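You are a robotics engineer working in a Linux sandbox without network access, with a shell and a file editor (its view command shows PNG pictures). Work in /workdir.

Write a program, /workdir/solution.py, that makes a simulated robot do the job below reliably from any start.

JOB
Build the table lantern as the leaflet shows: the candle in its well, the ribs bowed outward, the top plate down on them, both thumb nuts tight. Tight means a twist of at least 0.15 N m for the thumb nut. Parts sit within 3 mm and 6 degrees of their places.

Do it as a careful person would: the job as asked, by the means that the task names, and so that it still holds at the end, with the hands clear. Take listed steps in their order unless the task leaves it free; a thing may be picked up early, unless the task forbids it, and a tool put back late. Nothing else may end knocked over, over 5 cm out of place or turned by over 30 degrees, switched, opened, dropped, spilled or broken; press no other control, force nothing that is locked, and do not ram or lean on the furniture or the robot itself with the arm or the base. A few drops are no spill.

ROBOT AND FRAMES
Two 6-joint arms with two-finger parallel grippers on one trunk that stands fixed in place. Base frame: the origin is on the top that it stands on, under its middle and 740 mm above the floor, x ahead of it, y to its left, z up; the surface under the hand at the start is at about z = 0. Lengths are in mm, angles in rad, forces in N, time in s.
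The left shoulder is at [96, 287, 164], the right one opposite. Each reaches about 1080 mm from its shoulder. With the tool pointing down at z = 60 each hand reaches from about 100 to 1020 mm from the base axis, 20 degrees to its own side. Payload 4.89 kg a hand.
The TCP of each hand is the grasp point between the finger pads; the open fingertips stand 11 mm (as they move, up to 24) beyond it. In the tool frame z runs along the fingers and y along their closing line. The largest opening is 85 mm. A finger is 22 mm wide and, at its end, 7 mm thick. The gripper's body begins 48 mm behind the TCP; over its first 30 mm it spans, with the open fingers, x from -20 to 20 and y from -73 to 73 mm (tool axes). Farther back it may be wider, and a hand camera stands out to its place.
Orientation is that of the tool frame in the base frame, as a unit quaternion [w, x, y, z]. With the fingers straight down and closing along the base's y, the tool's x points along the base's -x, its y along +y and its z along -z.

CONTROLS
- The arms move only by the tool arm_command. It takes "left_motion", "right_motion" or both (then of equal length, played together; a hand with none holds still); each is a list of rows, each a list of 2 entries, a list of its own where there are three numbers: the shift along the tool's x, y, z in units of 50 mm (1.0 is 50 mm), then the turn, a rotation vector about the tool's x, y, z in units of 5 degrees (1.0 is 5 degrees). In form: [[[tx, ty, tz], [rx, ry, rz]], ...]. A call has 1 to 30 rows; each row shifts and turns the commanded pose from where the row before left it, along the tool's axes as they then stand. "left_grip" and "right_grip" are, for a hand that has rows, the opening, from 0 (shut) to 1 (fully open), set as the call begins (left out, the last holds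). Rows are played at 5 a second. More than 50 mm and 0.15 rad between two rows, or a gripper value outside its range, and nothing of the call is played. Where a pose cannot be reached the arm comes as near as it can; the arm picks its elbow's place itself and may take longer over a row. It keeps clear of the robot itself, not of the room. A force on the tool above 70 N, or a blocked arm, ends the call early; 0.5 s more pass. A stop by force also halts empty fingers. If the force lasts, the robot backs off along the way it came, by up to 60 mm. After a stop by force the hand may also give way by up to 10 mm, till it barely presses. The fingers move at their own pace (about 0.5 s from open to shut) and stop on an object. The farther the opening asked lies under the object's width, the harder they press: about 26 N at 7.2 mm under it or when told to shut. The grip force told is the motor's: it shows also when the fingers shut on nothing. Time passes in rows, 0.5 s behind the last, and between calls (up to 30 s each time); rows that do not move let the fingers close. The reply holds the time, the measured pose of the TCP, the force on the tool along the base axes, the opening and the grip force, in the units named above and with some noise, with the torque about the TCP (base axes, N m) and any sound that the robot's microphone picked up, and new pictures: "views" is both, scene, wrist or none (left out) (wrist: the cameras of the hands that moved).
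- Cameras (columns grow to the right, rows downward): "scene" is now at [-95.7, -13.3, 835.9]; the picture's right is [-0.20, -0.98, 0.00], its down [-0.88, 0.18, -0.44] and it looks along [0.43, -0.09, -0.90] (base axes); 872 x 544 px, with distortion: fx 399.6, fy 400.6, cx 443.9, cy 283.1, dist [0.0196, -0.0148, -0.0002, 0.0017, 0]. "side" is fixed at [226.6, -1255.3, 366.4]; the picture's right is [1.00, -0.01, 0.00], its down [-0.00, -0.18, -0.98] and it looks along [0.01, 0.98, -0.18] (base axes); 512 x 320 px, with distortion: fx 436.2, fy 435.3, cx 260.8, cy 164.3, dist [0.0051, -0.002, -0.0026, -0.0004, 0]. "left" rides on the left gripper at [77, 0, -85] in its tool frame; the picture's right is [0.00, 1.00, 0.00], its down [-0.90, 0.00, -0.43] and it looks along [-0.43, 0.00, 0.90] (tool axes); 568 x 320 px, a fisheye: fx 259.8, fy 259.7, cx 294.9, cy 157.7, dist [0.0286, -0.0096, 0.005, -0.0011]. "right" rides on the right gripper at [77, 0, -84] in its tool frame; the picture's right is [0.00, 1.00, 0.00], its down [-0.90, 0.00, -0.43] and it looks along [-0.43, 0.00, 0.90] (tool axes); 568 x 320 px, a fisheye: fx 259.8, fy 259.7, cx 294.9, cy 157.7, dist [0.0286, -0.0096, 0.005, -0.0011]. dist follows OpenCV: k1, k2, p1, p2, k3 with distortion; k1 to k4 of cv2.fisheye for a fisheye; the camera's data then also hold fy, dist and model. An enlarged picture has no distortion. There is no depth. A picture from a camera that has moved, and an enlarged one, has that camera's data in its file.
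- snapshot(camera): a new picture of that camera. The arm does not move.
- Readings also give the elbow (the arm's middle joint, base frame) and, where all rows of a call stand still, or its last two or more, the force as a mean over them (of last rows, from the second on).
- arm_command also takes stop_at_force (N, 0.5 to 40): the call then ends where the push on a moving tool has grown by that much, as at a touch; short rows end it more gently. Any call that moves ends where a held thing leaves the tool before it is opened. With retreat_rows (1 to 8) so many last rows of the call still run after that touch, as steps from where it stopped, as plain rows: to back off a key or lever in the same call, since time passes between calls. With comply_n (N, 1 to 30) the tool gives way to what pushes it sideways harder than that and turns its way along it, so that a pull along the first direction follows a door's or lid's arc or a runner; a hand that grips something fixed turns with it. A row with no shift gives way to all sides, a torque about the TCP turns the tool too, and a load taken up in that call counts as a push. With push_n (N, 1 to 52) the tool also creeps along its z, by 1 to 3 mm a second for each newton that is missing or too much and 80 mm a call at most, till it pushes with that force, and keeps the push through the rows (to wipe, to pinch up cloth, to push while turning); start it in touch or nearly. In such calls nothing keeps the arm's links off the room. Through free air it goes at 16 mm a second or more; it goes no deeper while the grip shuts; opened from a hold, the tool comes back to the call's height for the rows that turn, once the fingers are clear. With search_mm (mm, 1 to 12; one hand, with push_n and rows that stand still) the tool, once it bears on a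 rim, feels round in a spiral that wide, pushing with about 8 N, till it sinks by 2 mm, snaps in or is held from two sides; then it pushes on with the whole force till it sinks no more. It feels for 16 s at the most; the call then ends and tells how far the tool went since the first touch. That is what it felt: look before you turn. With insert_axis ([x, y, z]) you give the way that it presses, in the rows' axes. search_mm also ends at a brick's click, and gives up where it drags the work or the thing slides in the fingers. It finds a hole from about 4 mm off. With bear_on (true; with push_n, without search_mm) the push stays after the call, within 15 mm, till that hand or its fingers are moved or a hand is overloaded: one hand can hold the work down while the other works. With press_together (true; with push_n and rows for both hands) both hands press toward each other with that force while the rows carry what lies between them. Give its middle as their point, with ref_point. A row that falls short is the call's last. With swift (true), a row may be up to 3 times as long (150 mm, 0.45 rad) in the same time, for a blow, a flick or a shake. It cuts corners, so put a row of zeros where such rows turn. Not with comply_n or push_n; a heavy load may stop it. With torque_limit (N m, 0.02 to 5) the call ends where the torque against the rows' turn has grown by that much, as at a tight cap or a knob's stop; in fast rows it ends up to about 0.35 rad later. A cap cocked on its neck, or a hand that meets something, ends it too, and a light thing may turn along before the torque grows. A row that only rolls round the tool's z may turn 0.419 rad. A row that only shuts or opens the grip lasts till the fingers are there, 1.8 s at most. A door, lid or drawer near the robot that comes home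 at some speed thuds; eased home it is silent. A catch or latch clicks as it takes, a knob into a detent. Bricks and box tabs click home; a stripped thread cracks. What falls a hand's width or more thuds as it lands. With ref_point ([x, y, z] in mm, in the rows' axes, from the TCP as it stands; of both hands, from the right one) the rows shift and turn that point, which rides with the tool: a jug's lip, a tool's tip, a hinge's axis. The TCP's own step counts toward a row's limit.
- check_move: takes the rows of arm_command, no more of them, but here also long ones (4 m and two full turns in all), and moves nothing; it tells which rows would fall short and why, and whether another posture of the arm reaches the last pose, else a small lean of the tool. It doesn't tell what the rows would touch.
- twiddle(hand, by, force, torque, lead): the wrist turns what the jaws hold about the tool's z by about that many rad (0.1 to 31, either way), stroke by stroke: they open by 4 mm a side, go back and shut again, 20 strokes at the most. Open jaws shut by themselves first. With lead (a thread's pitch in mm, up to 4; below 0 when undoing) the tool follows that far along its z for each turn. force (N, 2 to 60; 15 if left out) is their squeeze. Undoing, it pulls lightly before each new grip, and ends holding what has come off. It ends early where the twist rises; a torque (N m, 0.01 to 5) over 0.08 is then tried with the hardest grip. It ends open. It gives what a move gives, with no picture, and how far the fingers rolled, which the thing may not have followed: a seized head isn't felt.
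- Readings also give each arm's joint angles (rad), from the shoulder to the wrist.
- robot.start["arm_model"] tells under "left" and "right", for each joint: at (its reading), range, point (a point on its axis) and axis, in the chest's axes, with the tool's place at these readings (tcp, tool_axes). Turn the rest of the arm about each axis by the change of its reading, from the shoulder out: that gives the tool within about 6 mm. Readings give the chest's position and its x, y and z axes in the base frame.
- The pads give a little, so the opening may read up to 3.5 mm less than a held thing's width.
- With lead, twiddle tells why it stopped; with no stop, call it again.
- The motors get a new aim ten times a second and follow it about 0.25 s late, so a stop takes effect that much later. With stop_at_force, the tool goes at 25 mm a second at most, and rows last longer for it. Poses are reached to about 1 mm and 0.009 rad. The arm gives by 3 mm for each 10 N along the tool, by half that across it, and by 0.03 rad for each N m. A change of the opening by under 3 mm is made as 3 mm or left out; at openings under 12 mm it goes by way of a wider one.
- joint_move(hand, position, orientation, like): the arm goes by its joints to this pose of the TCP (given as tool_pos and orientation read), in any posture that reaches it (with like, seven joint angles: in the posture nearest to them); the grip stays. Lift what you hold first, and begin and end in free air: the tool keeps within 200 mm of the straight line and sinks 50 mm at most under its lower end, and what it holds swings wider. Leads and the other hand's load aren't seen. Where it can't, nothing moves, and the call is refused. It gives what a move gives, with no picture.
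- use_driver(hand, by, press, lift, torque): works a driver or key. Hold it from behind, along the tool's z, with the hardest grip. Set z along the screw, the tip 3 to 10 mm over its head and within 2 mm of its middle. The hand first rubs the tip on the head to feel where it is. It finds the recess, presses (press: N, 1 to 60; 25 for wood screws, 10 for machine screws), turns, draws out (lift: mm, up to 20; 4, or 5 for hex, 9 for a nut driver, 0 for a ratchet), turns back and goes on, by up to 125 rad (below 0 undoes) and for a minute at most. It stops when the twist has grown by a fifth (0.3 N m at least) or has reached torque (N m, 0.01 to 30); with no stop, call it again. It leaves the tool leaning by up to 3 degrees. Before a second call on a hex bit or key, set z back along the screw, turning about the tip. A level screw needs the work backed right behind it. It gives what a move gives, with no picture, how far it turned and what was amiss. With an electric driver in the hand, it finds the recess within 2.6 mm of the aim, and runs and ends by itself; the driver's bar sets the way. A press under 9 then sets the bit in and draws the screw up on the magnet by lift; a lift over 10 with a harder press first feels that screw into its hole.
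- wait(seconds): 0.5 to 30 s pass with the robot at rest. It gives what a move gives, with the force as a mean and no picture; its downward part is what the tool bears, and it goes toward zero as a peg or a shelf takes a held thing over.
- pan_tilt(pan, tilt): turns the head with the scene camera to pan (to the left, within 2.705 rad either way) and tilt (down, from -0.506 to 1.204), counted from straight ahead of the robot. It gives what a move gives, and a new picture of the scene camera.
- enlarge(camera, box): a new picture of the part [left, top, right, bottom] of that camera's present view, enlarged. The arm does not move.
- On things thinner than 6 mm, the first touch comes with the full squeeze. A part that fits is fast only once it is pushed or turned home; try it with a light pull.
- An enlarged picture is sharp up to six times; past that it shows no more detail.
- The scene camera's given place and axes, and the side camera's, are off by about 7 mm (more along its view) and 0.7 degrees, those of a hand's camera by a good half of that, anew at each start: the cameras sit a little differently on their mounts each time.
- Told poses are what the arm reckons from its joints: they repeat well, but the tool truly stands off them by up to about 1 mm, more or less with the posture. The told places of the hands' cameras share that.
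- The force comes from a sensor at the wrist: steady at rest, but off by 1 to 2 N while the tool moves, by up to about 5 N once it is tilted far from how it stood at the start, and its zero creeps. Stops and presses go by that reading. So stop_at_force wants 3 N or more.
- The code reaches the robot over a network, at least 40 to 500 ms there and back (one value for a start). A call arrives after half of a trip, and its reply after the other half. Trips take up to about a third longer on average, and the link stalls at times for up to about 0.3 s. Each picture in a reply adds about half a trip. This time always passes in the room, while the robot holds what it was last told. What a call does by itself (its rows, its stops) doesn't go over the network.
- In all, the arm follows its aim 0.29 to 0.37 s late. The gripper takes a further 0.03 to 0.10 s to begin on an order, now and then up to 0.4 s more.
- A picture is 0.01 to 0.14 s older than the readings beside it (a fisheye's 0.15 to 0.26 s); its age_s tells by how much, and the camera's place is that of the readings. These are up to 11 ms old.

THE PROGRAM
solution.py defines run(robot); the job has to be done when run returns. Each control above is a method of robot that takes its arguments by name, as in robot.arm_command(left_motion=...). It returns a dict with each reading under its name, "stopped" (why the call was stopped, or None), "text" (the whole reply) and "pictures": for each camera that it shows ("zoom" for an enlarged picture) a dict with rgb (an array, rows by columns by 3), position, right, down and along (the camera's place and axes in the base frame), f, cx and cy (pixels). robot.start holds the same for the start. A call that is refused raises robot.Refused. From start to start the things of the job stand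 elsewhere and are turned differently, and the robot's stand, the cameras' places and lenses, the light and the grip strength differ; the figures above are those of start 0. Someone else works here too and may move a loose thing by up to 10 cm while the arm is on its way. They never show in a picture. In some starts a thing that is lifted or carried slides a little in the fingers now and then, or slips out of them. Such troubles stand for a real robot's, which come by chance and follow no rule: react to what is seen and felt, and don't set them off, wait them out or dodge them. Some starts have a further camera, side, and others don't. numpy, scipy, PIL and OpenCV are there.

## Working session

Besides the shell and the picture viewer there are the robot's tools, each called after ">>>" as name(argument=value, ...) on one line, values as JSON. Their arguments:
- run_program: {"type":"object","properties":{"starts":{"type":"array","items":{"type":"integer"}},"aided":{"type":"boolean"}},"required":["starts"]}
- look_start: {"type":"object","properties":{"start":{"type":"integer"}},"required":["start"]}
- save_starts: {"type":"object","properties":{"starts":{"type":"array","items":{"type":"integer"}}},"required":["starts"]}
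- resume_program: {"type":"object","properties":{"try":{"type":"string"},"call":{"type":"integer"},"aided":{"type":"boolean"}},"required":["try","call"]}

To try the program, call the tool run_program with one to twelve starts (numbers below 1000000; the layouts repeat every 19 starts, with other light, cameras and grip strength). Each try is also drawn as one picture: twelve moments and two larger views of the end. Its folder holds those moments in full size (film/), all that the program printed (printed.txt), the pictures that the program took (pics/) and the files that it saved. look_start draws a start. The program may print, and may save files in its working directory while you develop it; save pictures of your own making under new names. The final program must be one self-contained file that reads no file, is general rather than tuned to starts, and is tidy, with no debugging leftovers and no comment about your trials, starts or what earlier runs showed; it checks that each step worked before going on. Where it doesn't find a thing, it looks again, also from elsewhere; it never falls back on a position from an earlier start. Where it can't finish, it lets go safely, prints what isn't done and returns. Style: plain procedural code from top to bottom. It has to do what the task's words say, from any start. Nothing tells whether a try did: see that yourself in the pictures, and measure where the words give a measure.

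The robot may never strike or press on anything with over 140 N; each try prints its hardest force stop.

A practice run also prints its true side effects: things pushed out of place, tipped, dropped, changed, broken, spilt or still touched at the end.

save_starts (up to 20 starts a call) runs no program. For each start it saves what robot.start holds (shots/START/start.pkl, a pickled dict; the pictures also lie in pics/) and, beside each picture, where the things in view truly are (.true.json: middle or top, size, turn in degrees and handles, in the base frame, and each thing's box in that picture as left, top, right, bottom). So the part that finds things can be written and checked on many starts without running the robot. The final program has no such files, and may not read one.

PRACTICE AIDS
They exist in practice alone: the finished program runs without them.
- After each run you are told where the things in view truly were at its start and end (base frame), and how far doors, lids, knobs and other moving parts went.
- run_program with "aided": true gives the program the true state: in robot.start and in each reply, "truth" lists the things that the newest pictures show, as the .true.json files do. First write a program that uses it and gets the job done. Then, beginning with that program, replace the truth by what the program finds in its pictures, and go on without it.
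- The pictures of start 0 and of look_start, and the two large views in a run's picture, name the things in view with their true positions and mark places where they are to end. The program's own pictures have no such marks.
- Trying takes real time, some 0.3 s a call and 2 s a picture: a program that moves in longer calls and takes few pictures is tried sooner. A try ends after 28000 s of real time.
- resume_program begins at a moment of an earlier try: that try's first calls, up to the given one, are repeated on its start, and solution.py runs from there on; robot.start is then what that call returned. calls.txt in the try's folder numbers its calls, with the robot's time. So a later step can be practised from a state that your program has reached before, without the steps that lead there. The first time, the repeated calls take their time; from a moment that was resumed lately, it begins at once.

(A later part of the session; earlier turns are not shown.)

```bash
cd /workdir && cat src/p2*.py src/p3*.py
```

```text
# ---------------------------------------------------------------- the parts, each in its own frame

ROD_RADIUS, ROD_TOP, SLOT_RADIUS, BASE_TOP, WELL_FLOOR = 53.0, 156.0, 48.0, 18.0, 6.0
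RIB_HEIGHT, TENON, PLATE_TOP, PITCH = 120.0, 11.5, 144.0, 0.8


def polygon(radius, corners, z=0.0):
    angles = np.arange(corners) * 2 * np.pi / corners
    return np.c_[radius * np.cos(angles), radius * np.sin(angles), np.full(corners, z)]


def rib_line(across, heights):
    """Points of a rib's middle plane: across runs from -1 (hollow edge) to 1 (bowed edge); its foot is at z = 0."""
    bow = np.sin(np.pi * heights / RIB_HEIGHT)
    return np.c_[16 * bow + across * (14 - 3.5 * bow), 0 * heights, heights]


def slab(radius, z, size, step=14, hole=0):
    """A hexagonal plate as balls of this size."""
    rings = [polygon(r, 6, z) for r in np.arange(radius - size * 0.8, hole, -step)]
    return np.vstack([beads(a, b, size, step)[1:] for ring in rings for a, b in zip(ring, np.roll(ring, 1, 0))])


def with_radius(points, radius):
    return np.c_[points, np.full(len(points), radius)]


def edge(a, b, face, behind, colour, step):
    """Rows of: a point on the edge, its direction, the normal of the face on its left, that of the face
    which has to be turned away for the edge to show, and the mix of colours in which the left side is brighter."""
    count = int(np.ceil(np.linalg.norm(b - a) / step))
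    return [np.r_[a + (b - a) * (k + 0.5) / count, unit(b - a), face, behind, colour] for k in range(count)]


def outline(corners, face, colour, step):
    """The edges of a flat face, from its corners (anticlockwise; clockwise for a hole)."""
    return [row for a, b in zip(corners, np.roll(corners, -1, 0)) for row in edge(a, b, face, np.zeros(3), colour, step)]


def silhouette(rings, colour, step):
    """The edges that may bound a solid, from its cross-sections (anticlockwise, bottom to top)."""
    rings = np.array([0 * rings[0] + rings[0].mean(0), *rings, 0 * rings[-1] + rings[-1].mean(0)])
    quads = np.stack([rings[:-1], np.roll(rings[:-1], -1, 1), np.roll(rings[1:], -1, 1), rings[1:]])
    faces = unit(np.cross(quads[2] - quads[0], quads[3] - quads[1]))
    beside = [np.roll(faces, 1, 0), np.roll(faces, -1, 1), np.roll(faces, -1, 0), np.roll(faces, 1, 1)]
    return [row for side, k, j in np.ndindex(quads.shape[:3]) if faces[k, j] @ beside[side][k, j] < 0.9999
            for row in edge(quads[side, k, j], quads[(side + 1) % 4, k, j], faces[k, j], beside[side][k, j], colour, step)]


def rectangle(length, width, z):
    return np.array([[-1, -1, 0], [1, -1, 0], [1, 1, 0], [-1, 1, 0]]) * [length / 2, width / 2, 0] + [0, 0, z]


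def slot(index):
    """The pose, in the base's frame, of the rib that stands in this slot."""
    return turn(z=np.pi / 6 + index * np.pi / 3) @ shift(SLOT_RADIUS, 0, BASE_TOP)


def plate_edges(radius, z, hole, slot_length, slot_width):
    rows = outline(polygon(radius, 6, z), UP, WOOD, 4) + outline(polygon(hole, 6, z)[::-1], UP, WOOD, 5)
    for index in range(6):
        rows += outline(apply(slot(index), rectangle(slot_length, slot_width, z - BASE_TOP))[::-1], UP, WOOD, 4)
    return rows


def rib_edges():
    heights = np.linspace(0, RIB_HEIGHT, 25)
    hollow, bowed, half = rib_line(-1, heights), rib_line(1, heights), np.array([0, 3, 0])
    rows = silhouette(np.stack([hollow - half, bowed - half, bowed + half, hollow + half], 1), DARK, 3)
    rows += 4 * [row for row in rows if abs(row[4]) > 0.9 and abs(row[2] - RIB_HEIGHT / 2) > 59]   # its ends count more
    for side in (-1, 1):
        corners = np.vstack([bowed, hollow[::-1]]) + side * half
        rows += outline(corners[::-side], [0, side, 0], TEAL, 5)
        for centre in rib_line(0, RIB_HEIGHT * np.linspace(0.26, 0.74, 5)):
            rows += outline(polygon(2.5, 8)[::side, [0, 2, 1]] + centre + side * half, [0, side, 0], TEAL, 5)
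        bevel = np.array([[-5.5, 3, 122.5], [-3.75, 1.55, 125.5], [3.75, 1.55, 125.5], [5.5, 3, 122.5]]) * [side, side, 1]
        for a, b, step in zip(bevel, bevel[1:], (0.35, 1.5, 0.35)):
            rows += edge(a, b, [0, 0.9 * side, 0.44], np.zeros(3), -DARK, step)
    return rows


WOOD, TEAL, BRASS, FLAME, DARK, ANY = np.array([[0.7, 0.3, -0.6], [-1, 0.5, 0.5], [0.3, 0, -0.9], [0.5, 0, -0.8],
                                                [-0.5, -0.4, -0.4], [0, 0, 0]])
EDGES = {
    'base': np.array(plate_edges(82, BASE_TOP, 23.2, 16.4, 6.3)),
    'top': np.array(plate_edges(76, 6, 26.06, 11.9, 6.8)
                    + [row for x in (-ROD_RADIUS, ROD_RADIUS) for row in outline(polygon(2.85, 12, 6)[::-1] + [x, 0, 0], UP, WOOD, 3)]),
    'rods': np.array([row for x in (-ROD_RADIUS, ROD_RADIUS)
                      for row in silhouette([polygon(2.5, 12, z) + [x, 0, 0] for z in (30, ROD_TOP - 3)], ANY, 5)]),
    'rib': np.array(rib_edges()),
    'candle': np.array(silhouette([polygon(radius, 48, z) for radius, z in ((19, 0), (19, 47.8), (17.8, 49.3))], ANY, 3)
                       + outline(polygon(15, 36, 49.3)[::-1], UP, ANY, 3)
                       + silhouette([polygon(radius, 24, z) for radius, z in ((1.6, 45.8), (4.65, 53.3), (3.4, 60.6), (0.75, 68.5))], FLAME, 1.5)),
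    'nut': np.array(silhouette([polygon(13, 12, 6), polygon(13, 12, 15)], BRASS, 1.5)
                    + outline(polygon(2.8, 24, 15)[::-1], UP, -DARK, 1)),
}
BALLS = {
    'base': np.vstack([slab(82, 9, 9)] + [beads([x, 0, 20], [x, 0, ROD_TOP - 2], 2.5, 4) for x in (-ROD_RADIUS, ROD_RADIUS)]),
    'top': np.vstack([slab(76, 3, 3)] + [beads([0, -33, z], [0, 33, z], 3, 6) for z in (12, 24, 36, 45)]),
    'rib': np.vstack([with_radius(rib_line(across, np.linspace(2, RIB_HEIGHT - 2, 22)), 3) for across in (-0.78, 0, 0.78)]
                     + [beads([-5, 0, 3 - TENON], [5, 0, 3 - TENON], 3, 5), beads([-3, 0, RIB_HEIGHT + 2], [3, 0, RIB_HEIGHT + 2], 3, 5)]),
    'candle': np.vstack([with_radius(polygon(13, 10, z), 6) for z in (6, 18, 31, 43)] + [beads([0, 0, 53], [0, 0, 64], 3.5, 5)]),
    'nut': np.vstack([with_radius(polygon(8, 10, 10), 5), [[0, 0, 6, 6]]]),
    'rack': np.vstack([beads([-16, y, -9], [32, y, -9], 9, 13) for y in (-24, -12, 0, 12, 24)]),
}
SCREENS = dict(BALLS, top=np.vstack([BALLS['top'], slab(76, 3, 4.5, 7, 26)]))
PARTS = {'base': 1, 'top': 1, 'rib': 6, 'candle': 1, 'nut': 2}
ALL_ROUND = np.radians(np.arange(0, 360, 30))
SEATS = {   # in the base's frame
    'candle': [shift(z=WELL_FLOOR) @ turn(z=yaw) for yaw in np.radians(np.arange(0, 360, 15))],
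    'rib': [slot(index) for index in range(6)],
    'top': [shift(z=BASE_TOP + RIB_HEIGHT) @ turn(z=yaw) for yaw in (0, np.pi)],
    'nut': [shift(x, 0, PLATE_TOP) @ turn(z=yaw) for x in (-ROD_RADIUS, ROD_RADIUS) for yaw in ALL_ROUND],
}


def grip_width(kind, grasp):
    """How wide a part is between the fingers; a rib may also be held by its edges."""
    return 22 if kind == 'rib' and abs(grasp[0, 1]) > 0.7 else {'rib': 6, 'top': 6, 'candle': 38, 'nut': 25}[kind]


def standing(pose):
    return pose[2, 2] > np.cos(0.12)


def level(pose):
    return shift(*pose[:3, 3]) @ turn(z=yaw_of(pose))


def nearest_turn(pose, kind, like):
    """The same placing of a symmetrical part, with its frame turned as near as can be to that of another pose."""
    step = 2 * np.pi / {'rib': 1, 'top': 2, 'base': 2, 'nut': 12, 'candle': 360}[kind]
    return pose @ turn(z=step * np.round(yaw_of(inverse(pose) @ like) / step))


def loose(kind):
    return [name for name, thing in things.items() if thing['kind'] == kind and 'seat' not in thing]


def vacant(kind, seats=None):
    taken = [thing['seat'] for thing in things.values() if thing['kind'] == kind and 'seat' in thing]
    return [seat for seat in seats or SEATS[kind] if all(apart(seat, other)[0] > 20 for other in taken)]


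# ---------------------------------------------------------------- pictures

def camera_pose(picture):
    pose = shift(*picture['position'])
    pose[:3, :3] = Rotation.from_matrix(np.c_[picture['right'], picture['down'], picture['along']]).as_matrix()
    return pose


def present_view(hand):
    """The hand camera as it stands now, without a picture."""
    tool = tool_pose(hand)
    bodies = [arm_balls(side, joints_now(side)) for side in HANDS]
    bodies = np.vstack(bodies + [room['fixed']['mast']])
    bodies = bodies[np.linalg.norm(bodies[:, :3] - (tool @ arms[hand]['mount'])[:3, 3], axis=1) > bodies[:, 3] + 150]
    return dict(arms[hand]['lens'], hand=hand, tool=tool, width=arms[hand]['width'], bodies=bodies)


def as_view(picture, hand):
    """A hand camera's picture. Its axes tell the tool's orientation more finely than the readings do."""
    view = dict(present_view(hand), model=None, fy=picture['f'])
    view.update(picture)
    view['tool'][:3, :3] = camera_pose(picture)[:3, :3] @ arms[hand]['told mount'][:3, :3].T
    return view


def snapshot(robot, hand):
    return as_view(robot.snapshot(camera=hand)['pictures'][hand], hand)


def close_up(robot, hand, points):
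    """An enlarged picture of these points, or None if they are out of sight."""
    view = present_view(hand)
    pixels = project(view, points)
    pixels = pixels[in_picture(view, pixels)]
    if len(pixels) < len(points) / 4:
        return None
    middle = (pixels.min(0) + pixels.max(0)) / 2
    half = max(np.ptp(pixels, axis=0).max() / 2 + 14, 40)
    box = np.clip([middle - half, middle + half], 0, view['rgb'].shape[1::-1]).astype(int)
    return as_view(robot.enlarge(camera=hand, box=box.ravel().tolist())['pictures']['zoom'], hand)


def eye_of(view):
    return view['tool'] @ arms[view['hand']]['mount']


def project(view, points, eye=None):
    """Pixel positions of points; far outside the picture for those behind the camera."""
    local = apply(inverse(eye_of(view) if eye is None else eye), points)
    flat = local[..., :2] / np.maximum(local[..., 2:], 1e-3)
    if view.get('model') == 'fisheye':
        radius = np.linalg.norm(flat, axis=-1, keepdims=True) + 1e-9
        angle = np.arctan(radius)
        flat = flat / radius * angle * np.polyval([*view['dist'][::-1], 1], angle**2)
        flat[angle[..., 0] > 1.03] = 1e3
    return flat * [view['f'], view.get('fy', view['f'])] + [view['cx'], view['cy']]


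def in_picture(view, pixels, margin=2):
    return ((pixels > margin) & (pixels < np.array(view['rgb'].shape[1::-1]) - 1 - margin)).all(-1)


def hidden(view, points, balls, margin, own_boxes=14):
    """Which points lie behind the balls, or behind the first so many of the hand's own boxes."""
    eye = eye_of(view)[:3, 3]
    length = np.linalg.norm(points - eye, axis=1)
    along = unit(points - eye) @ (balls[:, :3] - eye).T
    miss = ((balls[:, :3] - eye)**2).sum(1) - along**2
    covered = ((miss < (balls[:, 3] + margin)**2) & (along > 0) & (along < length[:, None] - balls[:, 3])).any(1)
    local = inverse(view['tool'])
    origin = apply(local, eye)
    way = apply(local, points) - origin + 1e-9
    boxes = hand_boxes(view['width'])[:own_boxes] + [[-margin] * 3, [margin] * 3]
    crossings = (boxes[:, :, None] - origin) / way
    enter, leave = crossings.min(1).max(2), crossings.max(1).min(2)
    return covered | ((enter < leave) & (enter < 1) & (leave > 0)).any(0)


def sample(image, pixels):
    pixels = np.clip(pixels, -10, 3000).astype(np.float32)
    return cv2.remap(image, pixels[..., 0], pixels[..., 1], cv2.INTER_LINEAR, borderMode=cv2.BORDER_REPLICATE)


def table_colour(view):
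    """The colour that the bare table has in this picture: of the large surfaces it is the least warm."""
    grid = ground((40, 560, -560, 560), 10, 0).reshape(-1, 3)
    pixels = project(view, grid)
    colours = sample(view['rgb'], pixels[None])[0].astype(np.float32)
    colours = colours[in_picture(view, pixels) & (colours.min(1) > 60) & (np.ptp(colours, axis=1) < 0.3 * colours.max(1))]
    if len(colours) < 20:
        return np.full(3, 140, np.float32)
    order = np.argsort(colours[:, 0] / colours[:, 2])
    return np.median(colours[order[len(order) // 8:len(order) * 5 // 8]], axis=0)


def ramp(values, low, high):
    return np.clip((values - low) / (high - low), 0, 1)


def colour_class(view, name):
    """How well each pixel fits the colour of this name, from 0 to 1."""
    if 'tones' not in view:
        rgb = cv2.GaussianBlur(view['rgb'].astype(np.float32), (0, 0), 0.6) / table_colour(view)
        red, green, blue = rgb.transpose(2, 0, 1)
        view['tones'] = (rgb.max(2), (red - blue) / (red + blue + 0.05), (green - red) / (green + red + 0.05))
    light, warm, teal = view['tones']
    return {
        'table': lambda: cv2.erode(ramp(abs(warm), 0.07, 0.04) * ramp(light, 0.3, 0.4) * ramp(light, 1.35, 1.2)
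                                   * ramp(cv2.morphologyEx(light, cv2.MORPH_GRADIENT, np.ones((3, 3))), 0.14, 0.08), np.ones((5, 5))),
        'wood': lambda: ramp(warm, 0.12, 0.2) * ramp(light, 0.6, 0.85),
        'brass': lambda: ramp(warm, 0.3, 0.45) * ramp(light, 0.2, 0.35),
        'wax': lambda: ramp(warm, 0.05, 0.09) * ramp(warm, 0.32, 0.24) * ramp(light, 0.6, 0.9),
        'teal': lambda: ramp(teal, 0.08, 0.2),
        'rib': lambda: np.maximum(ramp(teal, 0.08, 0.2), ramp(light, 0.55, 0.38)),
    }[name]()


def in_sight(view, points):
    return in_picture(view, project(view, points)) & ~hidden(view, points, view['bodies'], 2)


def share_of(views, name, points):
    """How much of a colour the views show at these points; 1 if none of them is in sight."""
    values = np.concatenate([sample(colour_class(view, name), project(view, points[None]))[0, in_sight(view, points)] for view in views])
    return values.mean() if len(values) else 1.0


def ground(area, cell, z):
    """A level grid over area = (x low, x high, y low, y high); rows run along x."""
    x, y = np.meshgrid(np.arange(area[0], area[1], cell), np.arange(area[2], area[3], cell), indexing='ij')
    return np.dstack([x, y, np.full(x.shape, z)]).astype(float)


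def from_above(views, name, area, cell, z):
    """Each view's colour class laid on the level z, and the weight that it deserves there."""
    fine, coarse = ground(area, cell, z), ground(np.add(area, [0, 12, 0, 12]), 12, z)
    index = ((fine[..., 1::-1] - coarse[0, 0, 1::-1]) / 12).astype(np.float32)
    leaflets = [balls[::2] + [0, 0, 0, 12] for key, balls in room['fixed'].items() if key.startswith('leaflet')]
    maps, weights = [], []
    for view in views:
        pixels = project(view, coarse)
        shown = in_picture(view, pixels)
        shown[shown] = ~hidden(view, coarse[shown], np.vstack([view['bodies'], *leaflets]), 3)
        steep = np.maximum(unit(eye_of(view)[:3, 3] - coarse)[..., 2], 0)
        layers = sample(np.dstack([pixels, shown, steep**3]).astype(np.float32), index)
        maps.append(sample(colour_class(view, name), layers[..., :2]))
        weights.append((layers[..., 2] > 0.9) * layers[..., 3])
    return np.array(maps), np.array(weights)


def consensus(views, name, area, cell, z):
    """From -1 (all views say no) over 0 (unseen) to 1 (all views say yes)."""
    maps, weights = from_above(views, name, area, cell, z)
    return ((2 * maps - 1) * weights).sum(0) / (weights.sum(0) + 0.01)


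# ---------------------------------------------------------------- measuring a part by its edges

def nudge(six):
    return shift(*six[:3]) @ turn(*six[3:])


def find_edges(view, eye, edges, pose, balls, reach):
    """Searches across the edges that should show. Returns their points (in the part's frame), the pixels where
    they were found, the direction across each, pixels per mm there, and whether the find is a clear one."""
    towards = unit(apply(inverse(pose), eye[:3, 3]) - edges[:, :3])
    edges = edges[((edges[:, 6:9] * towards).sum(1) > 0.03) & ((edges[:, 9:12] * towards).sum(1) <= 0.03)]
    points = apply(pose, edges[:, :3])
    shown = in_picture(view, project(view, points, eye), 4) & ~hidden(view, points, balls, 0.7, own_boxes=8)
    edges, points = edges[shown], points[shown]
    if len(edges) == 0:
        return None
    pixels = project(view, points, eye)
    along = unit(project(view, points + 0.1 * edges[:, 3:6] @ pose[:3, :3].T, eye) - pixels)
    outward = along[:, ::-1] * [-1, 1]
    scale = view['f'] / np.linalg.norm(points - eye[:3, 3], axis=1)
    span = max(2.5, reach * np.median(scale))
    steps = np.arange(-span - 0.5, span + 1, 0.5)
    line = pixels[:, None] + steps[:, None] * outward[:, None]
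    image = cv2.GaussianBlur(view['rgb'].astype(np.float32), (0, 0), 0.7 + 0.15 * np.median(scale))
    fall = -2 * np.gradient(np.mean([sample(image, line + k * along[:, None]) for k in (-2, 0, 2)], axis=0), axis=1)
    colour = edges[:, None, 12:]
    strength = np.where(colour.any(2), (fall * colour).sum(2), 0.6 * np.linalg.norm(fall, axis=2))
    peaks = (strength[:, 1:-1] >= strength[:, :-2]) & (strength[:, 1:-1] > strength[:, 2:])
    best = (peaks * np.sqrt(strength[:, 1:-1].clip(0)) * np.exp(-0.5 * (steps[1:-1] / span)**2)).argmax(1)
    before, at, after = (strength[np.arange(len(edges)), best + k] for k in range(3))
    offset = steps[best + 1] + 0.25 * np.clip((after - before) / (2 * at - before - after + 1e-6), -1, 1)
    clear = peaks[np.arange(len(edges)), best] & (at > 1.5)
    return edges[:, :3], pixels + offset[:, None] * outward, outward, scale, clear


def fit_edges(views, kind, guess, slack, reach, balls=np.zeros((0, 4)), pivot=np.eye(4), mount_slack=None):
    """The pose near the guess at which the part's edges lie on those in the pictures, the share of its edges that do,
    and how far the camera's mount is off. The slacks say how far each may shift and turn, the part about the pivot."""
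    slack = np.r_[slack, np.zeros(6) if mount_slack is None else mount_slack]
    free = np.flatnonzero(slack)
    change = np.zeros(12)

    def moved(change):
        return guess @ pivot @ nudge(change[:6]) @ inverse(pivot)

    def misses(change):
        pose, mount = moved(change), nudge(change[6:])
        return np.concatenate([((project(view, apply(pose, points), eye_of(view) @ mount) - pixels) * outward).sum(1) / scale
                               for view, (points, pixels, outward, scale, _) in finds])

    for window in (reach, reach, reach * 0.6, reach * 0.35, 0.9, 0.6):
        own = placed(moved(change), BALLS.get(kind, balls[:0])) - [0, 0, 0, 1.2]
        finds = [(view, find_edges(view, eye_of(view) @ nudge(change[6:]), EDGES[kind], moved(change), np.vstack([balls, own]), window))
                 for view in views]
        finds = [(view, found) for view, found in finds if found is not None]
        if not finds:
            return guess, 0.0, np.eye(4)
        clear = np.concatenate([found[4] for _, found in finds])
        miss = misses(change)
        slopes = np.array([(misses(change + 1e-3 * slack[k] * np.eye(12)[k]) - miss) * 1e3 for k in free]).T
        step = np.zeros(len(free))
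        for tolerance in window * np.array([1, 0.6, 0.4, 0.3, 0.2, 0.2]):
            weights = clear / (1 + ((miss + slopes @ step) / tolerance)**2)**2 / (0.3 + 0.2 * window)**2
            weighted = slopes.T * weights
            step = -np.linalg.solve(weighted @ slopes + np.eye(len(free)), weighted @ miss + change[free] / slack[free])
        change[free] += step * slack[free]
    scales = np.concatenate([found[3] for _, found in finds])
    share = (clear & (abs(misses(change)) < np.maximum(0.3, 0.6 / scales))).sum() / max(len(clear), 40)
    return moved(change), share, nudge(change[6:])


# ---------------------------------------------------------------- finding parts on the table

TABLE = (-40, 800, -660, 800)


def patch(inside, size, cell=2.0):
    """The points of a square of this half size for which inside(x, y) holds."""
    points = ground((-size, size + 1, -size, size + 1), cell, 0).reshape(-1, 3)
    return points[inside(points[:, 0], points[:, 1])]


def hexagon_radius(x, y):
    return np.max([abs(x * np.cos(a) + y * np.sin(a)) for a in np.radians([30, 90, 150])], axis=0) / np.cos(np.pi / 6)


def ring(low, high, radius=np.hypot):
    return patch(lambda x, y: (radius(x, y) >= low) & (radius(x, y) <= high), high)


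def rib_slice(z, low, high):
    (hollow, _, _), (bowed, _, _) = rib_line(np.array([-1, 1]), np.array([z, z]) - BASE_TOP)
    return patch(lambda x, y: (np.maximum(abs(y), 2 + np.maximum(hollow - x, x - bowed)) >= low)
                 & (np.maximum(abs(y), 2 + np.maximum(hollow - x, x - bowed)) <= high), 50, 1.0)


# Per kind: the turns to try, and terms of colour class, level, points and weight.
PATTERNS = {
    'base': (np.radians(np.arange(0, 60, 5)), [('wood', 18, ring(60, 80, hexagon_radius), 0.4), ('wood', 18, ring(0, 40), 0.2),
                                               ('wood', 18, ring(84, 96, hexagon_radius), -0.4)]),
    'top': (np.radians(np.arange(0, 60, 5)), [('wood', 6, ring(56, 74, hexagon_radius), 0.4), ('wood', 6, ring(0, 18), -0.2),
                                              ('wood', 6, ring(78, 90, hexagon_radius), -0.4)]),
    'nut': ([0], [('brass', 12, ring(4, 11), 0.5), ('brass', 12, ring(19, 26), -0.3), ('brass', 12, ring(15, 19), -0.2)]),
    'candle': ([0], [('wax', 47, ring(8, 18), 0.4), ('wax', 47, ring(24, 40), -0.45), ('wood', 55, ring(0, 3), 0.15)]),
    'rib': (np.radians(np.arange(0, 360, 10)),
            [term for z in (78, 108, 134) for term in (('rib', z, rib_slice(z, 0, 2), 0.13), ('rib', z, rib_slice(z, 8, 16), -0.13),
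                                                       ('teal', z, rib_slice(z, 0, 2), 0.05))]),
}


def best_matches(maps, terms, yaws, area, cell, count, spacing):
    """The best places and turns for a pattern, as (score, pose), at least spacing apart."""
    scores = []
    for yaw in yaws:
        score = 0
        for name, z, points, weight in terms:
            cells = np.round(apply(turn(z=yaw), points)[:, :2] / cell).astype(int)
            size = abs(cells).max()
            kernel = np.zeros((2 * size + 1, 2 * size + 1), np.float32)
            np.add.at(kernel, tuple((cells + size).T), weight / len(cells))
            score = score + cv2.filter2D(maps[name, z], -1, kernel, borderType=cv2.BORDER_CONSTANT)
        scores.append(score)
    best, turns = np.max(scores, axis=0), np.argmax(scores, axis=0)
    grid = ground(area, cell, 0)
    matches = []
    for _ in range(count):
        where = np.unravel_index(best.argmax(), best.shape)
        matches.append((best[where], shift(*grid[where]) @ turn(z=yaws[turns[where]])))
        best[np.linalg.norm(grid - grid[where], axis=2) < spacing] = -1
    return matches


def spot(views, kind, count, area=None):
    """Where parts of this kind most likely stand: (score, pose), the best first."""
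    yaws, terms = PATTERNS[kind]
    area = area or (TABLE[0], room['walls'][0], TABLE[2], room['walls'][1])
    maps = {(name, z): consensus(views, name, area, 2.5, z) for name, z, _, _ in terms}
    matches = best_matches(maps, terms, yaws, area, 2.5, count, 80 if kind in ('base', 'top') else 28)
    return [(score, shift(z=BASE_TOP * (kind == 'rib')) @ pose) for score, pose in matches]


def map_room(views):
    """Takes the walls to stand where the table is last seen, and finds the leaflets that lean in front of them."""
    room['fixed'] = {key: balls for key, balls in room['fixed'].items() if not key.startswith('leaflet')}
    maps, weights = from_above(views, 'table', TABLE, 4, 0)
    bare = (maps * (weights > 0.05)).max(0).astype(np.float32)
    grid = ground(TABLE, 4, 0)
    for axis in (0, 1):
        lines = np.flatnonzero((bare > 0.5).sum(1 - axis) > 50)
        room['walls'][axis] = max(room['walls'][axis], np.moveaxis(grid, axis, 0)[lines.max(initial=0), 0, axis])
    terms = [('table', 0, patch(lambda x, y: (x > 0) & (x < 90) & (abs(y) < 214), 214, 4), -0.5),
             ('table', 0, patch(lambda x, y: (x < 0) & (x > -25) & (abs(y) < 214), 214, 4), 0.35),
             ('table', 0, patch(lambda x, y: (x > 0) & (x < 30) & (abs(y) > 214), 240, 4), 0.15)]
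    seen = (weights.max(0) > 0.05) & (grid[..., :2] < room['walls'] - 10).all(2)
    matches = best_matches({('table', 0): (2 * bare - 1) * seen}, terms, np.radians(np.arange(-30, 31, 2)), TABLE, 4, 5, 300)
    sheet = np.vstack([beads([18, y, 8], [160, y, 256], 14, 20) for y in np.linspace(-202, 202, 22)])
    sides = [beads([x, y, 8], [160, y, 256], 14, 20) for y in (-202, 202) for x in (80, 140, 200)]
    for index, (score, pose) in enumerate(matches):
        if score > 0.38 and share_of(views, 'table', apply(pose, sheet[:, :3])) < 0.17:
            room['fixed'][f'leaflet {index}'] = placed(pose, np.vstack([sheet, *sides]))
    return matches
```

```bash
cd /workdir && cat src/p4*.py
```

```text
# ---------------------------------------------------------------- looking round

LIKELY = {'base': 0.65, 'top': 0.9, 'rib': 0.72, 'candle': 0.85, 'nut': 0.9}    # pattern score plus edge share of a find
SURE = {'base': 0.45, 'top': 0.45, 'rib': 0.4, 'candle': 0.4, 'nut': 0.45}      # share of edges that confirms it
LOOKOUTS = [(300, 300), (300, -300), (130, 230), (480, 330), (300, 480), (170, 0), (450, -330), (420, 0), (150, -250)]


def get_ready(robot):
    """Learns the arms and cameras from the first readings, and lifts both hands."""
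    note(robot.start)
    for hand in HANDS:
        picture = robot.start['pictures'][hand]
        mount = inverse(tool_pose(hand)) @ camera_pose(picture)
        arms[hand] = arm_shape(robot.start, hand)
        arms[hand].update({'aim': tool_pose(hand), 'width': 85.0, 'load': None, 'mishaps': 0, 'lens': picture,
                           'mount': mount, 'told mount': mount})
    balls = np.vstack([arm_balls(hand, joints_now(hand)) for hand in HANDS])
    room['walls'] = np.maximum((balls[:, :2] + balls[:, 3:]).max(0) - 10, [570, 530])
    room['floor'] = 200.0
    room['fixed'] = {'mast': np.vstack([beads([-10, 0, 0], [-10, 0, 50], 72, 30), beads([-20, 0, 70], [-110, 0, 840], 45, 30)])}
    for hand in HANDS:
        aim = arms[hand]['aim']
        slide(robot, hand, shift(z=max(380 - aim[2, 3], 0)) @ aim, **{hand + '_grip': 1.0})


def viewpoint(point, height, yaw):
    """The tool's pose, fingers down at this height, from which its camera sees the point well clear of the fingers."""
    ahead = 0.22 * (height + 85 - point[2]) - 77
    return shift(point[0], point[1], height) @ turn(z=yaw) @ shift(-ahead) @ DOWN


def look_over(robot, point, height, yaws=ALL_ROUND):
    """Takes a hand, an empty one if it can, to where it sees the point from above. Returns that hand, or None."""
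    poses = np.array([viewpoint(point, height + more, yaw) for more in (0, 70) for yaw in yaws])
    options = []
    for hand in HANDS:
        spare = rooms_at(hand, poses, arms[hand]['width'], load=load_balls(hand))
        merits = np.minimum(spare, 30) / 10 - effort(hand, poses) - poses[:, 2, 3] / 30 - 20 * bool(arms[hand]['load'])
        options += [(merits[index], hand, poses[index]) for index in np.flatnonzero(spare > 5)]
    for _, hand, pose in sorted(options, key=lambda option: -option[0])[:5]:
        routes = plan(hand, pose)
        if routes:
            drive(robot, routes)
            return hand
    return None


def first_looks(robot):
    """Pictures ahead and back from where the hands stand, to find the walls and the leaflets."""
    views = [snapshot(robot, hand) for hand in HANDS]
    map_room(views)
    for hand in HANDS:
        for roll in (2.7, -2.7, 2.0, -2.0, 1.4, -1.4):
            routes = plan(hand, posture(hand, [*joints_now(hand)[:5], roll])[0][0], alone=True)
            if routes:
                drive(robot, routes)
                views.append(snapshot(robot, hand))
                break
    map_room(views)
    return views


def confirm(views, kind, pose):
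    """Fits a standing part to the pictures that show it best. Returns its pose and the share of edges that fit."""
    points = apply(pose, BALLS[kind][::3, :3])
    merits = np.array([in_sight(view, points).mean() / apart(eye_of(view), pose)[0] for view in views])
    best = [views[index] for index in np.argsort(-merits)[:4] if merits[index] > 0]
    pivot, fits = shift(12 * (kind == 'rib')), []
    for yaw in (0, 0.25, -0.25) if kind == 'rib' else (0,):
        guess = pose @ pivot @ turn(z=yaw) @ inverse(pivot)
        fits.append(fit_edges(best, kind, guess, [4, 4, 0, 0, 0, 0.15 * (kind != 'candle')], 4, pivot=pivot)[:2])
        if fits[-1][1] > 0.5:
            break
    pose, share = max(fits, key=lambda fit: fit[1])
    return (with_handle(views, pose) if kind == 'top' else pose), share


def recognise(views, kind, count, area=None):
    """The poses of up to so many parts of this kind that the pictures show standing, the surest first."""
    finds = []
    for score, pose in spot(views, kind, 2 * count + 1, area):
        pose, share = confirm(views, kind, pose)
        if score + share > LIKELY[kind]:
            finds.append((score + share, pose))
    return [pose for _, pose in sorted(finds, key=lambda find: -find[0])[:count]]


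def search(robot, kind, count, views):
    """Poses of so many parts of this kind, from these pictures and as many more, from elsewhere, as it takes."""
    for lookout in [*LOOKOUTS, None]:
        poses = recognise(views, kind, count)
        if len(poses) == count:
            return poses
        hand = lookout and look_over(robot, (*lookout, 0), 330)
        if hand:
            views.append(snapshot(robot, hand))
    raise Trouble(f'cannot find every {kind}')


def points_of(kind, pose):
    return apply(pose, EDGES[kind][:, :3])


def calibrate(robot, hand, views):
    """Finds how the camera truly sits on the hand, and the base's pose, from looks at it from several sides."""
    base = things['base']['pose']
    first = 1 if joints_now(hand)[5] < 0 else -1
    spots = [shift(base[0, 3] + x, base[1, 3] + y, z) @ DOWN
             for z in (260, 310, 360) for x, y in ((0, 0), (60, 0), (0, -60), (0, 60), (100, -80), (100, 80))]
    close = {0: [], 90: []}
    for roll, aside in ((-2.4, 0), (-0.8, 0), (0.8, 0), (2.4, 0), (2.4, 90)):
        poses = [posture(hand, [*joints[:5], first * roll])[0][0] @ shift(y=way * aside)
                 for joints in joints_for(hand, spots) for way in (-1, 1)]
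        pose = next((pose for pose in poses if rooms_at(hand, pose, 85)[0] > 5), None)
        if pose is not None:
            go(robot, hand, pose)
            close[aside] += filter(None, [close_up(robot, hand, points_of('base', base))])
            views.append(snapshot(robot, hand))
    if len(close[0]) < 3:
        raise Trouble(f'the {hand} hand cannot look at the base')
    mount, both = arms[hand]['mount'], close[0] + close[90]
    # The look from aside tells how the camera is turned about the tool's axis; the rest is truer without it.
    for chosen, reach, yaw_slack in ((both, 10, 0.2), (both, 2, 0.2), (close[0], 1.5, 0), (close[0], 1, 0)):
        base, share, error = fit_edges(chosen, 'base', base, [20, 20, 0.3, 0.01, 0.01, yaw_slack], reach,
                                       mount_slack=[4, 4, 4, 0.01, 0.01, 0.01])
        base = above(level(base), -base[2, 3])
        arms[hand]['mount'] = arms[hand]['mount'] @ error
    if share < 0.6:
        arms[hand]['mount'] = mount
        raise Trouble(f'the base does not show clearly to the {hand} hand')
    things['base']['pose'] = with_rods(both, base)


def with_rods(views, base):
    """The base's pose, turned so that its x axis runs through the rods."""
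    poses = [base @ turn(z=k * np.pi / 3) for k in range(3)]
    return max(poses, key=lambda pose: fit_edges(views, 'rods', pose, [0.1, 0.1, 0, 0.001, 0.001, 0], 0.6)[1])


def with_handle(views, top):
    """The top plate's pose, turned so that its y axis runs along the handle."""
    handle = beads([0, -26, 42], [0, 26, 42], 0, 3)[:, :3]
    return max((top @ turn(z=k * np.pi / 3) for k in range(3)), key=lambda pose: share_of(views, 'rib', apply(pose, handle)))


def survey(robot):
    """Finds the room's bounds and every part, and calibrates both hand cameras."""
    views = first_looks(robot)
    things['base'] = dict(kind='base', pose=search(robot, 'base', 1, views)[0], seat=np.eye(4))
    for hand in HANDS[::-1]:
        calibrate(robot, hand, views)
    map_room(views)
    for kind in ('top', 'rib', 'candle', 'nut'):
        for index, pose in enumerate(search(robot, kind, PARTS[kind], views)):
            things[f'{kind} {index + 1}' if PARTS[kind] > 1 else kind] = dict(kind=kind, pose=pose)
            if kind == 'rib':
                room['fixed'][f'rack {index + 1}'] = placed(pose, BALLS['rack'])
    room['floor'] = 0.0


# ---------------------------------------------------------------- looking closely

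def screens(*names):
    """The parts, other than these, that may be in the way of a look."""
    return np.vstack([placed(thing['pose'], SCREENS[thing['kind']]) for name, thing in things.items() if name not in names])


def measure(robot, hand, name, slack, reach):
    """Fits a part to a close-up of where it should be. Returns its pose and whether it is surely there."""
    kind, guess = things[name]['kind'], things[name]['pose']
    view = close_up(robot, hand, points_of(kind, guess))
    if view is None:
        return guess, False
    guesses = [guess @ turn(z=k * np.pi / 18) for k in range(3 if kind == 'nut' else 1)]
    pose, share, _ = max((fit_edges([view], kind, pose, slack, reach, screens(name)) for pose in guesses), key=lambda fit: fit[1])
    if share < 0.65:
        again = fit_edges([view], kind, pose, slack, 2 * reach, screens(name))
        pose, share = again[:2] if again[1] > share + 0.1 else (pose, share)
    return nearest_turn(pose, kind, guess), share > SURE[kind]


def examine(robot, hand, name):
    """Brings the pose of a part up to date, and makes sure that it is still where it was."""
    thing = things[name]
    kind, before = thing['kind'], thing['pose']
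    upright = before[2, 2] > 0.9999
    spin = 0 if kind == 'candle' else 0.1
    pose, sure = measure(robot, hand, name, [5, 5, 0.5, 0.003, 0.003, spin] if upright else [3, 3, 3, 0.05, 0.05, spin], 4)
    thing['lost'] = not sure
    if sure:
        thing['pose'] = level(pose) if upright else pose
    distance, angle = apart(thing['pose'], before)
    if 'seat' in thing:
        carry_along(name)
    if not sure or distance > 8 or angle > 0.3:
        raise Trouble(f'the {name} is not where it was')


def carry_along(name):
    """Puts all parts of the lantern where they are by the pose of this one."""
    base = things[name]['pose'] @ inverse(things[name]['seat'])
    for thing in things.values():
        if 'seat' in thing:
            thing['pose'] = base @ thing['seat']


def examine_lantern(robot, hand):
    examine(robot, hand, 'top' if 'seat' in things['top'] else 'base')


def holds(hand):
    arm = arms[hand]
    return abs(readings[hand + '_width'] - grip_width(things[arm['load']]['kind'], inverse(arm['hold']))) < 4


def check_load(robot, hand):
    """Makes sure that the hand still holds its part, and measures how the part sits in the fingers,
    in which it may have slid. Returns the tool's pose as the picture tells it."""
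    arm = arms[hand]
    name = arm['load']
    kind = things[name]['kind']
    if not holds(hand):
        raise Trouble(f'the {name} is not in the fingers')
    guess = tool_pose(hand) @ arm['hold']
    view = close_up(robot, hand, np.vstack([points_of(kind, guess), points_of(kind, above(guess, -15))]))
    guess = view['tool'] @ arm['hold']
    pivot = inverse(arm['hold']) @ shift(z=8)

    def fit(pose, slack, reach):
        return fit_edges([view], kind, pose, slack, reach, screens(name), pivot)[:2]

    pose, share = fit(guess, [0.4, 0.4, 0.6, 0.01, 0.006, 0.01], 1.5)
    if share < 0.85:
        loose = [2, 0.5, 2, 0.01, 0.03, 0.01]
        slid = max((fit(above(guess, -drop), loose, 2) for drop in np.arange(-6, 40, 3)), key=lambda found: found[1])
        slid = fit(slid[0], loose, 2)
        if slid[1] > share + 0.05:
            pose, share = slid
    if share < SURE[kind]:
        raise Trouble(f'cannot see how the {name} sits in the fingers')
    arm['hold'] = inverse(view['tool']) @ pose
    things[name]['pose'] = pose
    return view['tool']




def find_again(robot, name):
    raise Trouble('no finder yet')
```

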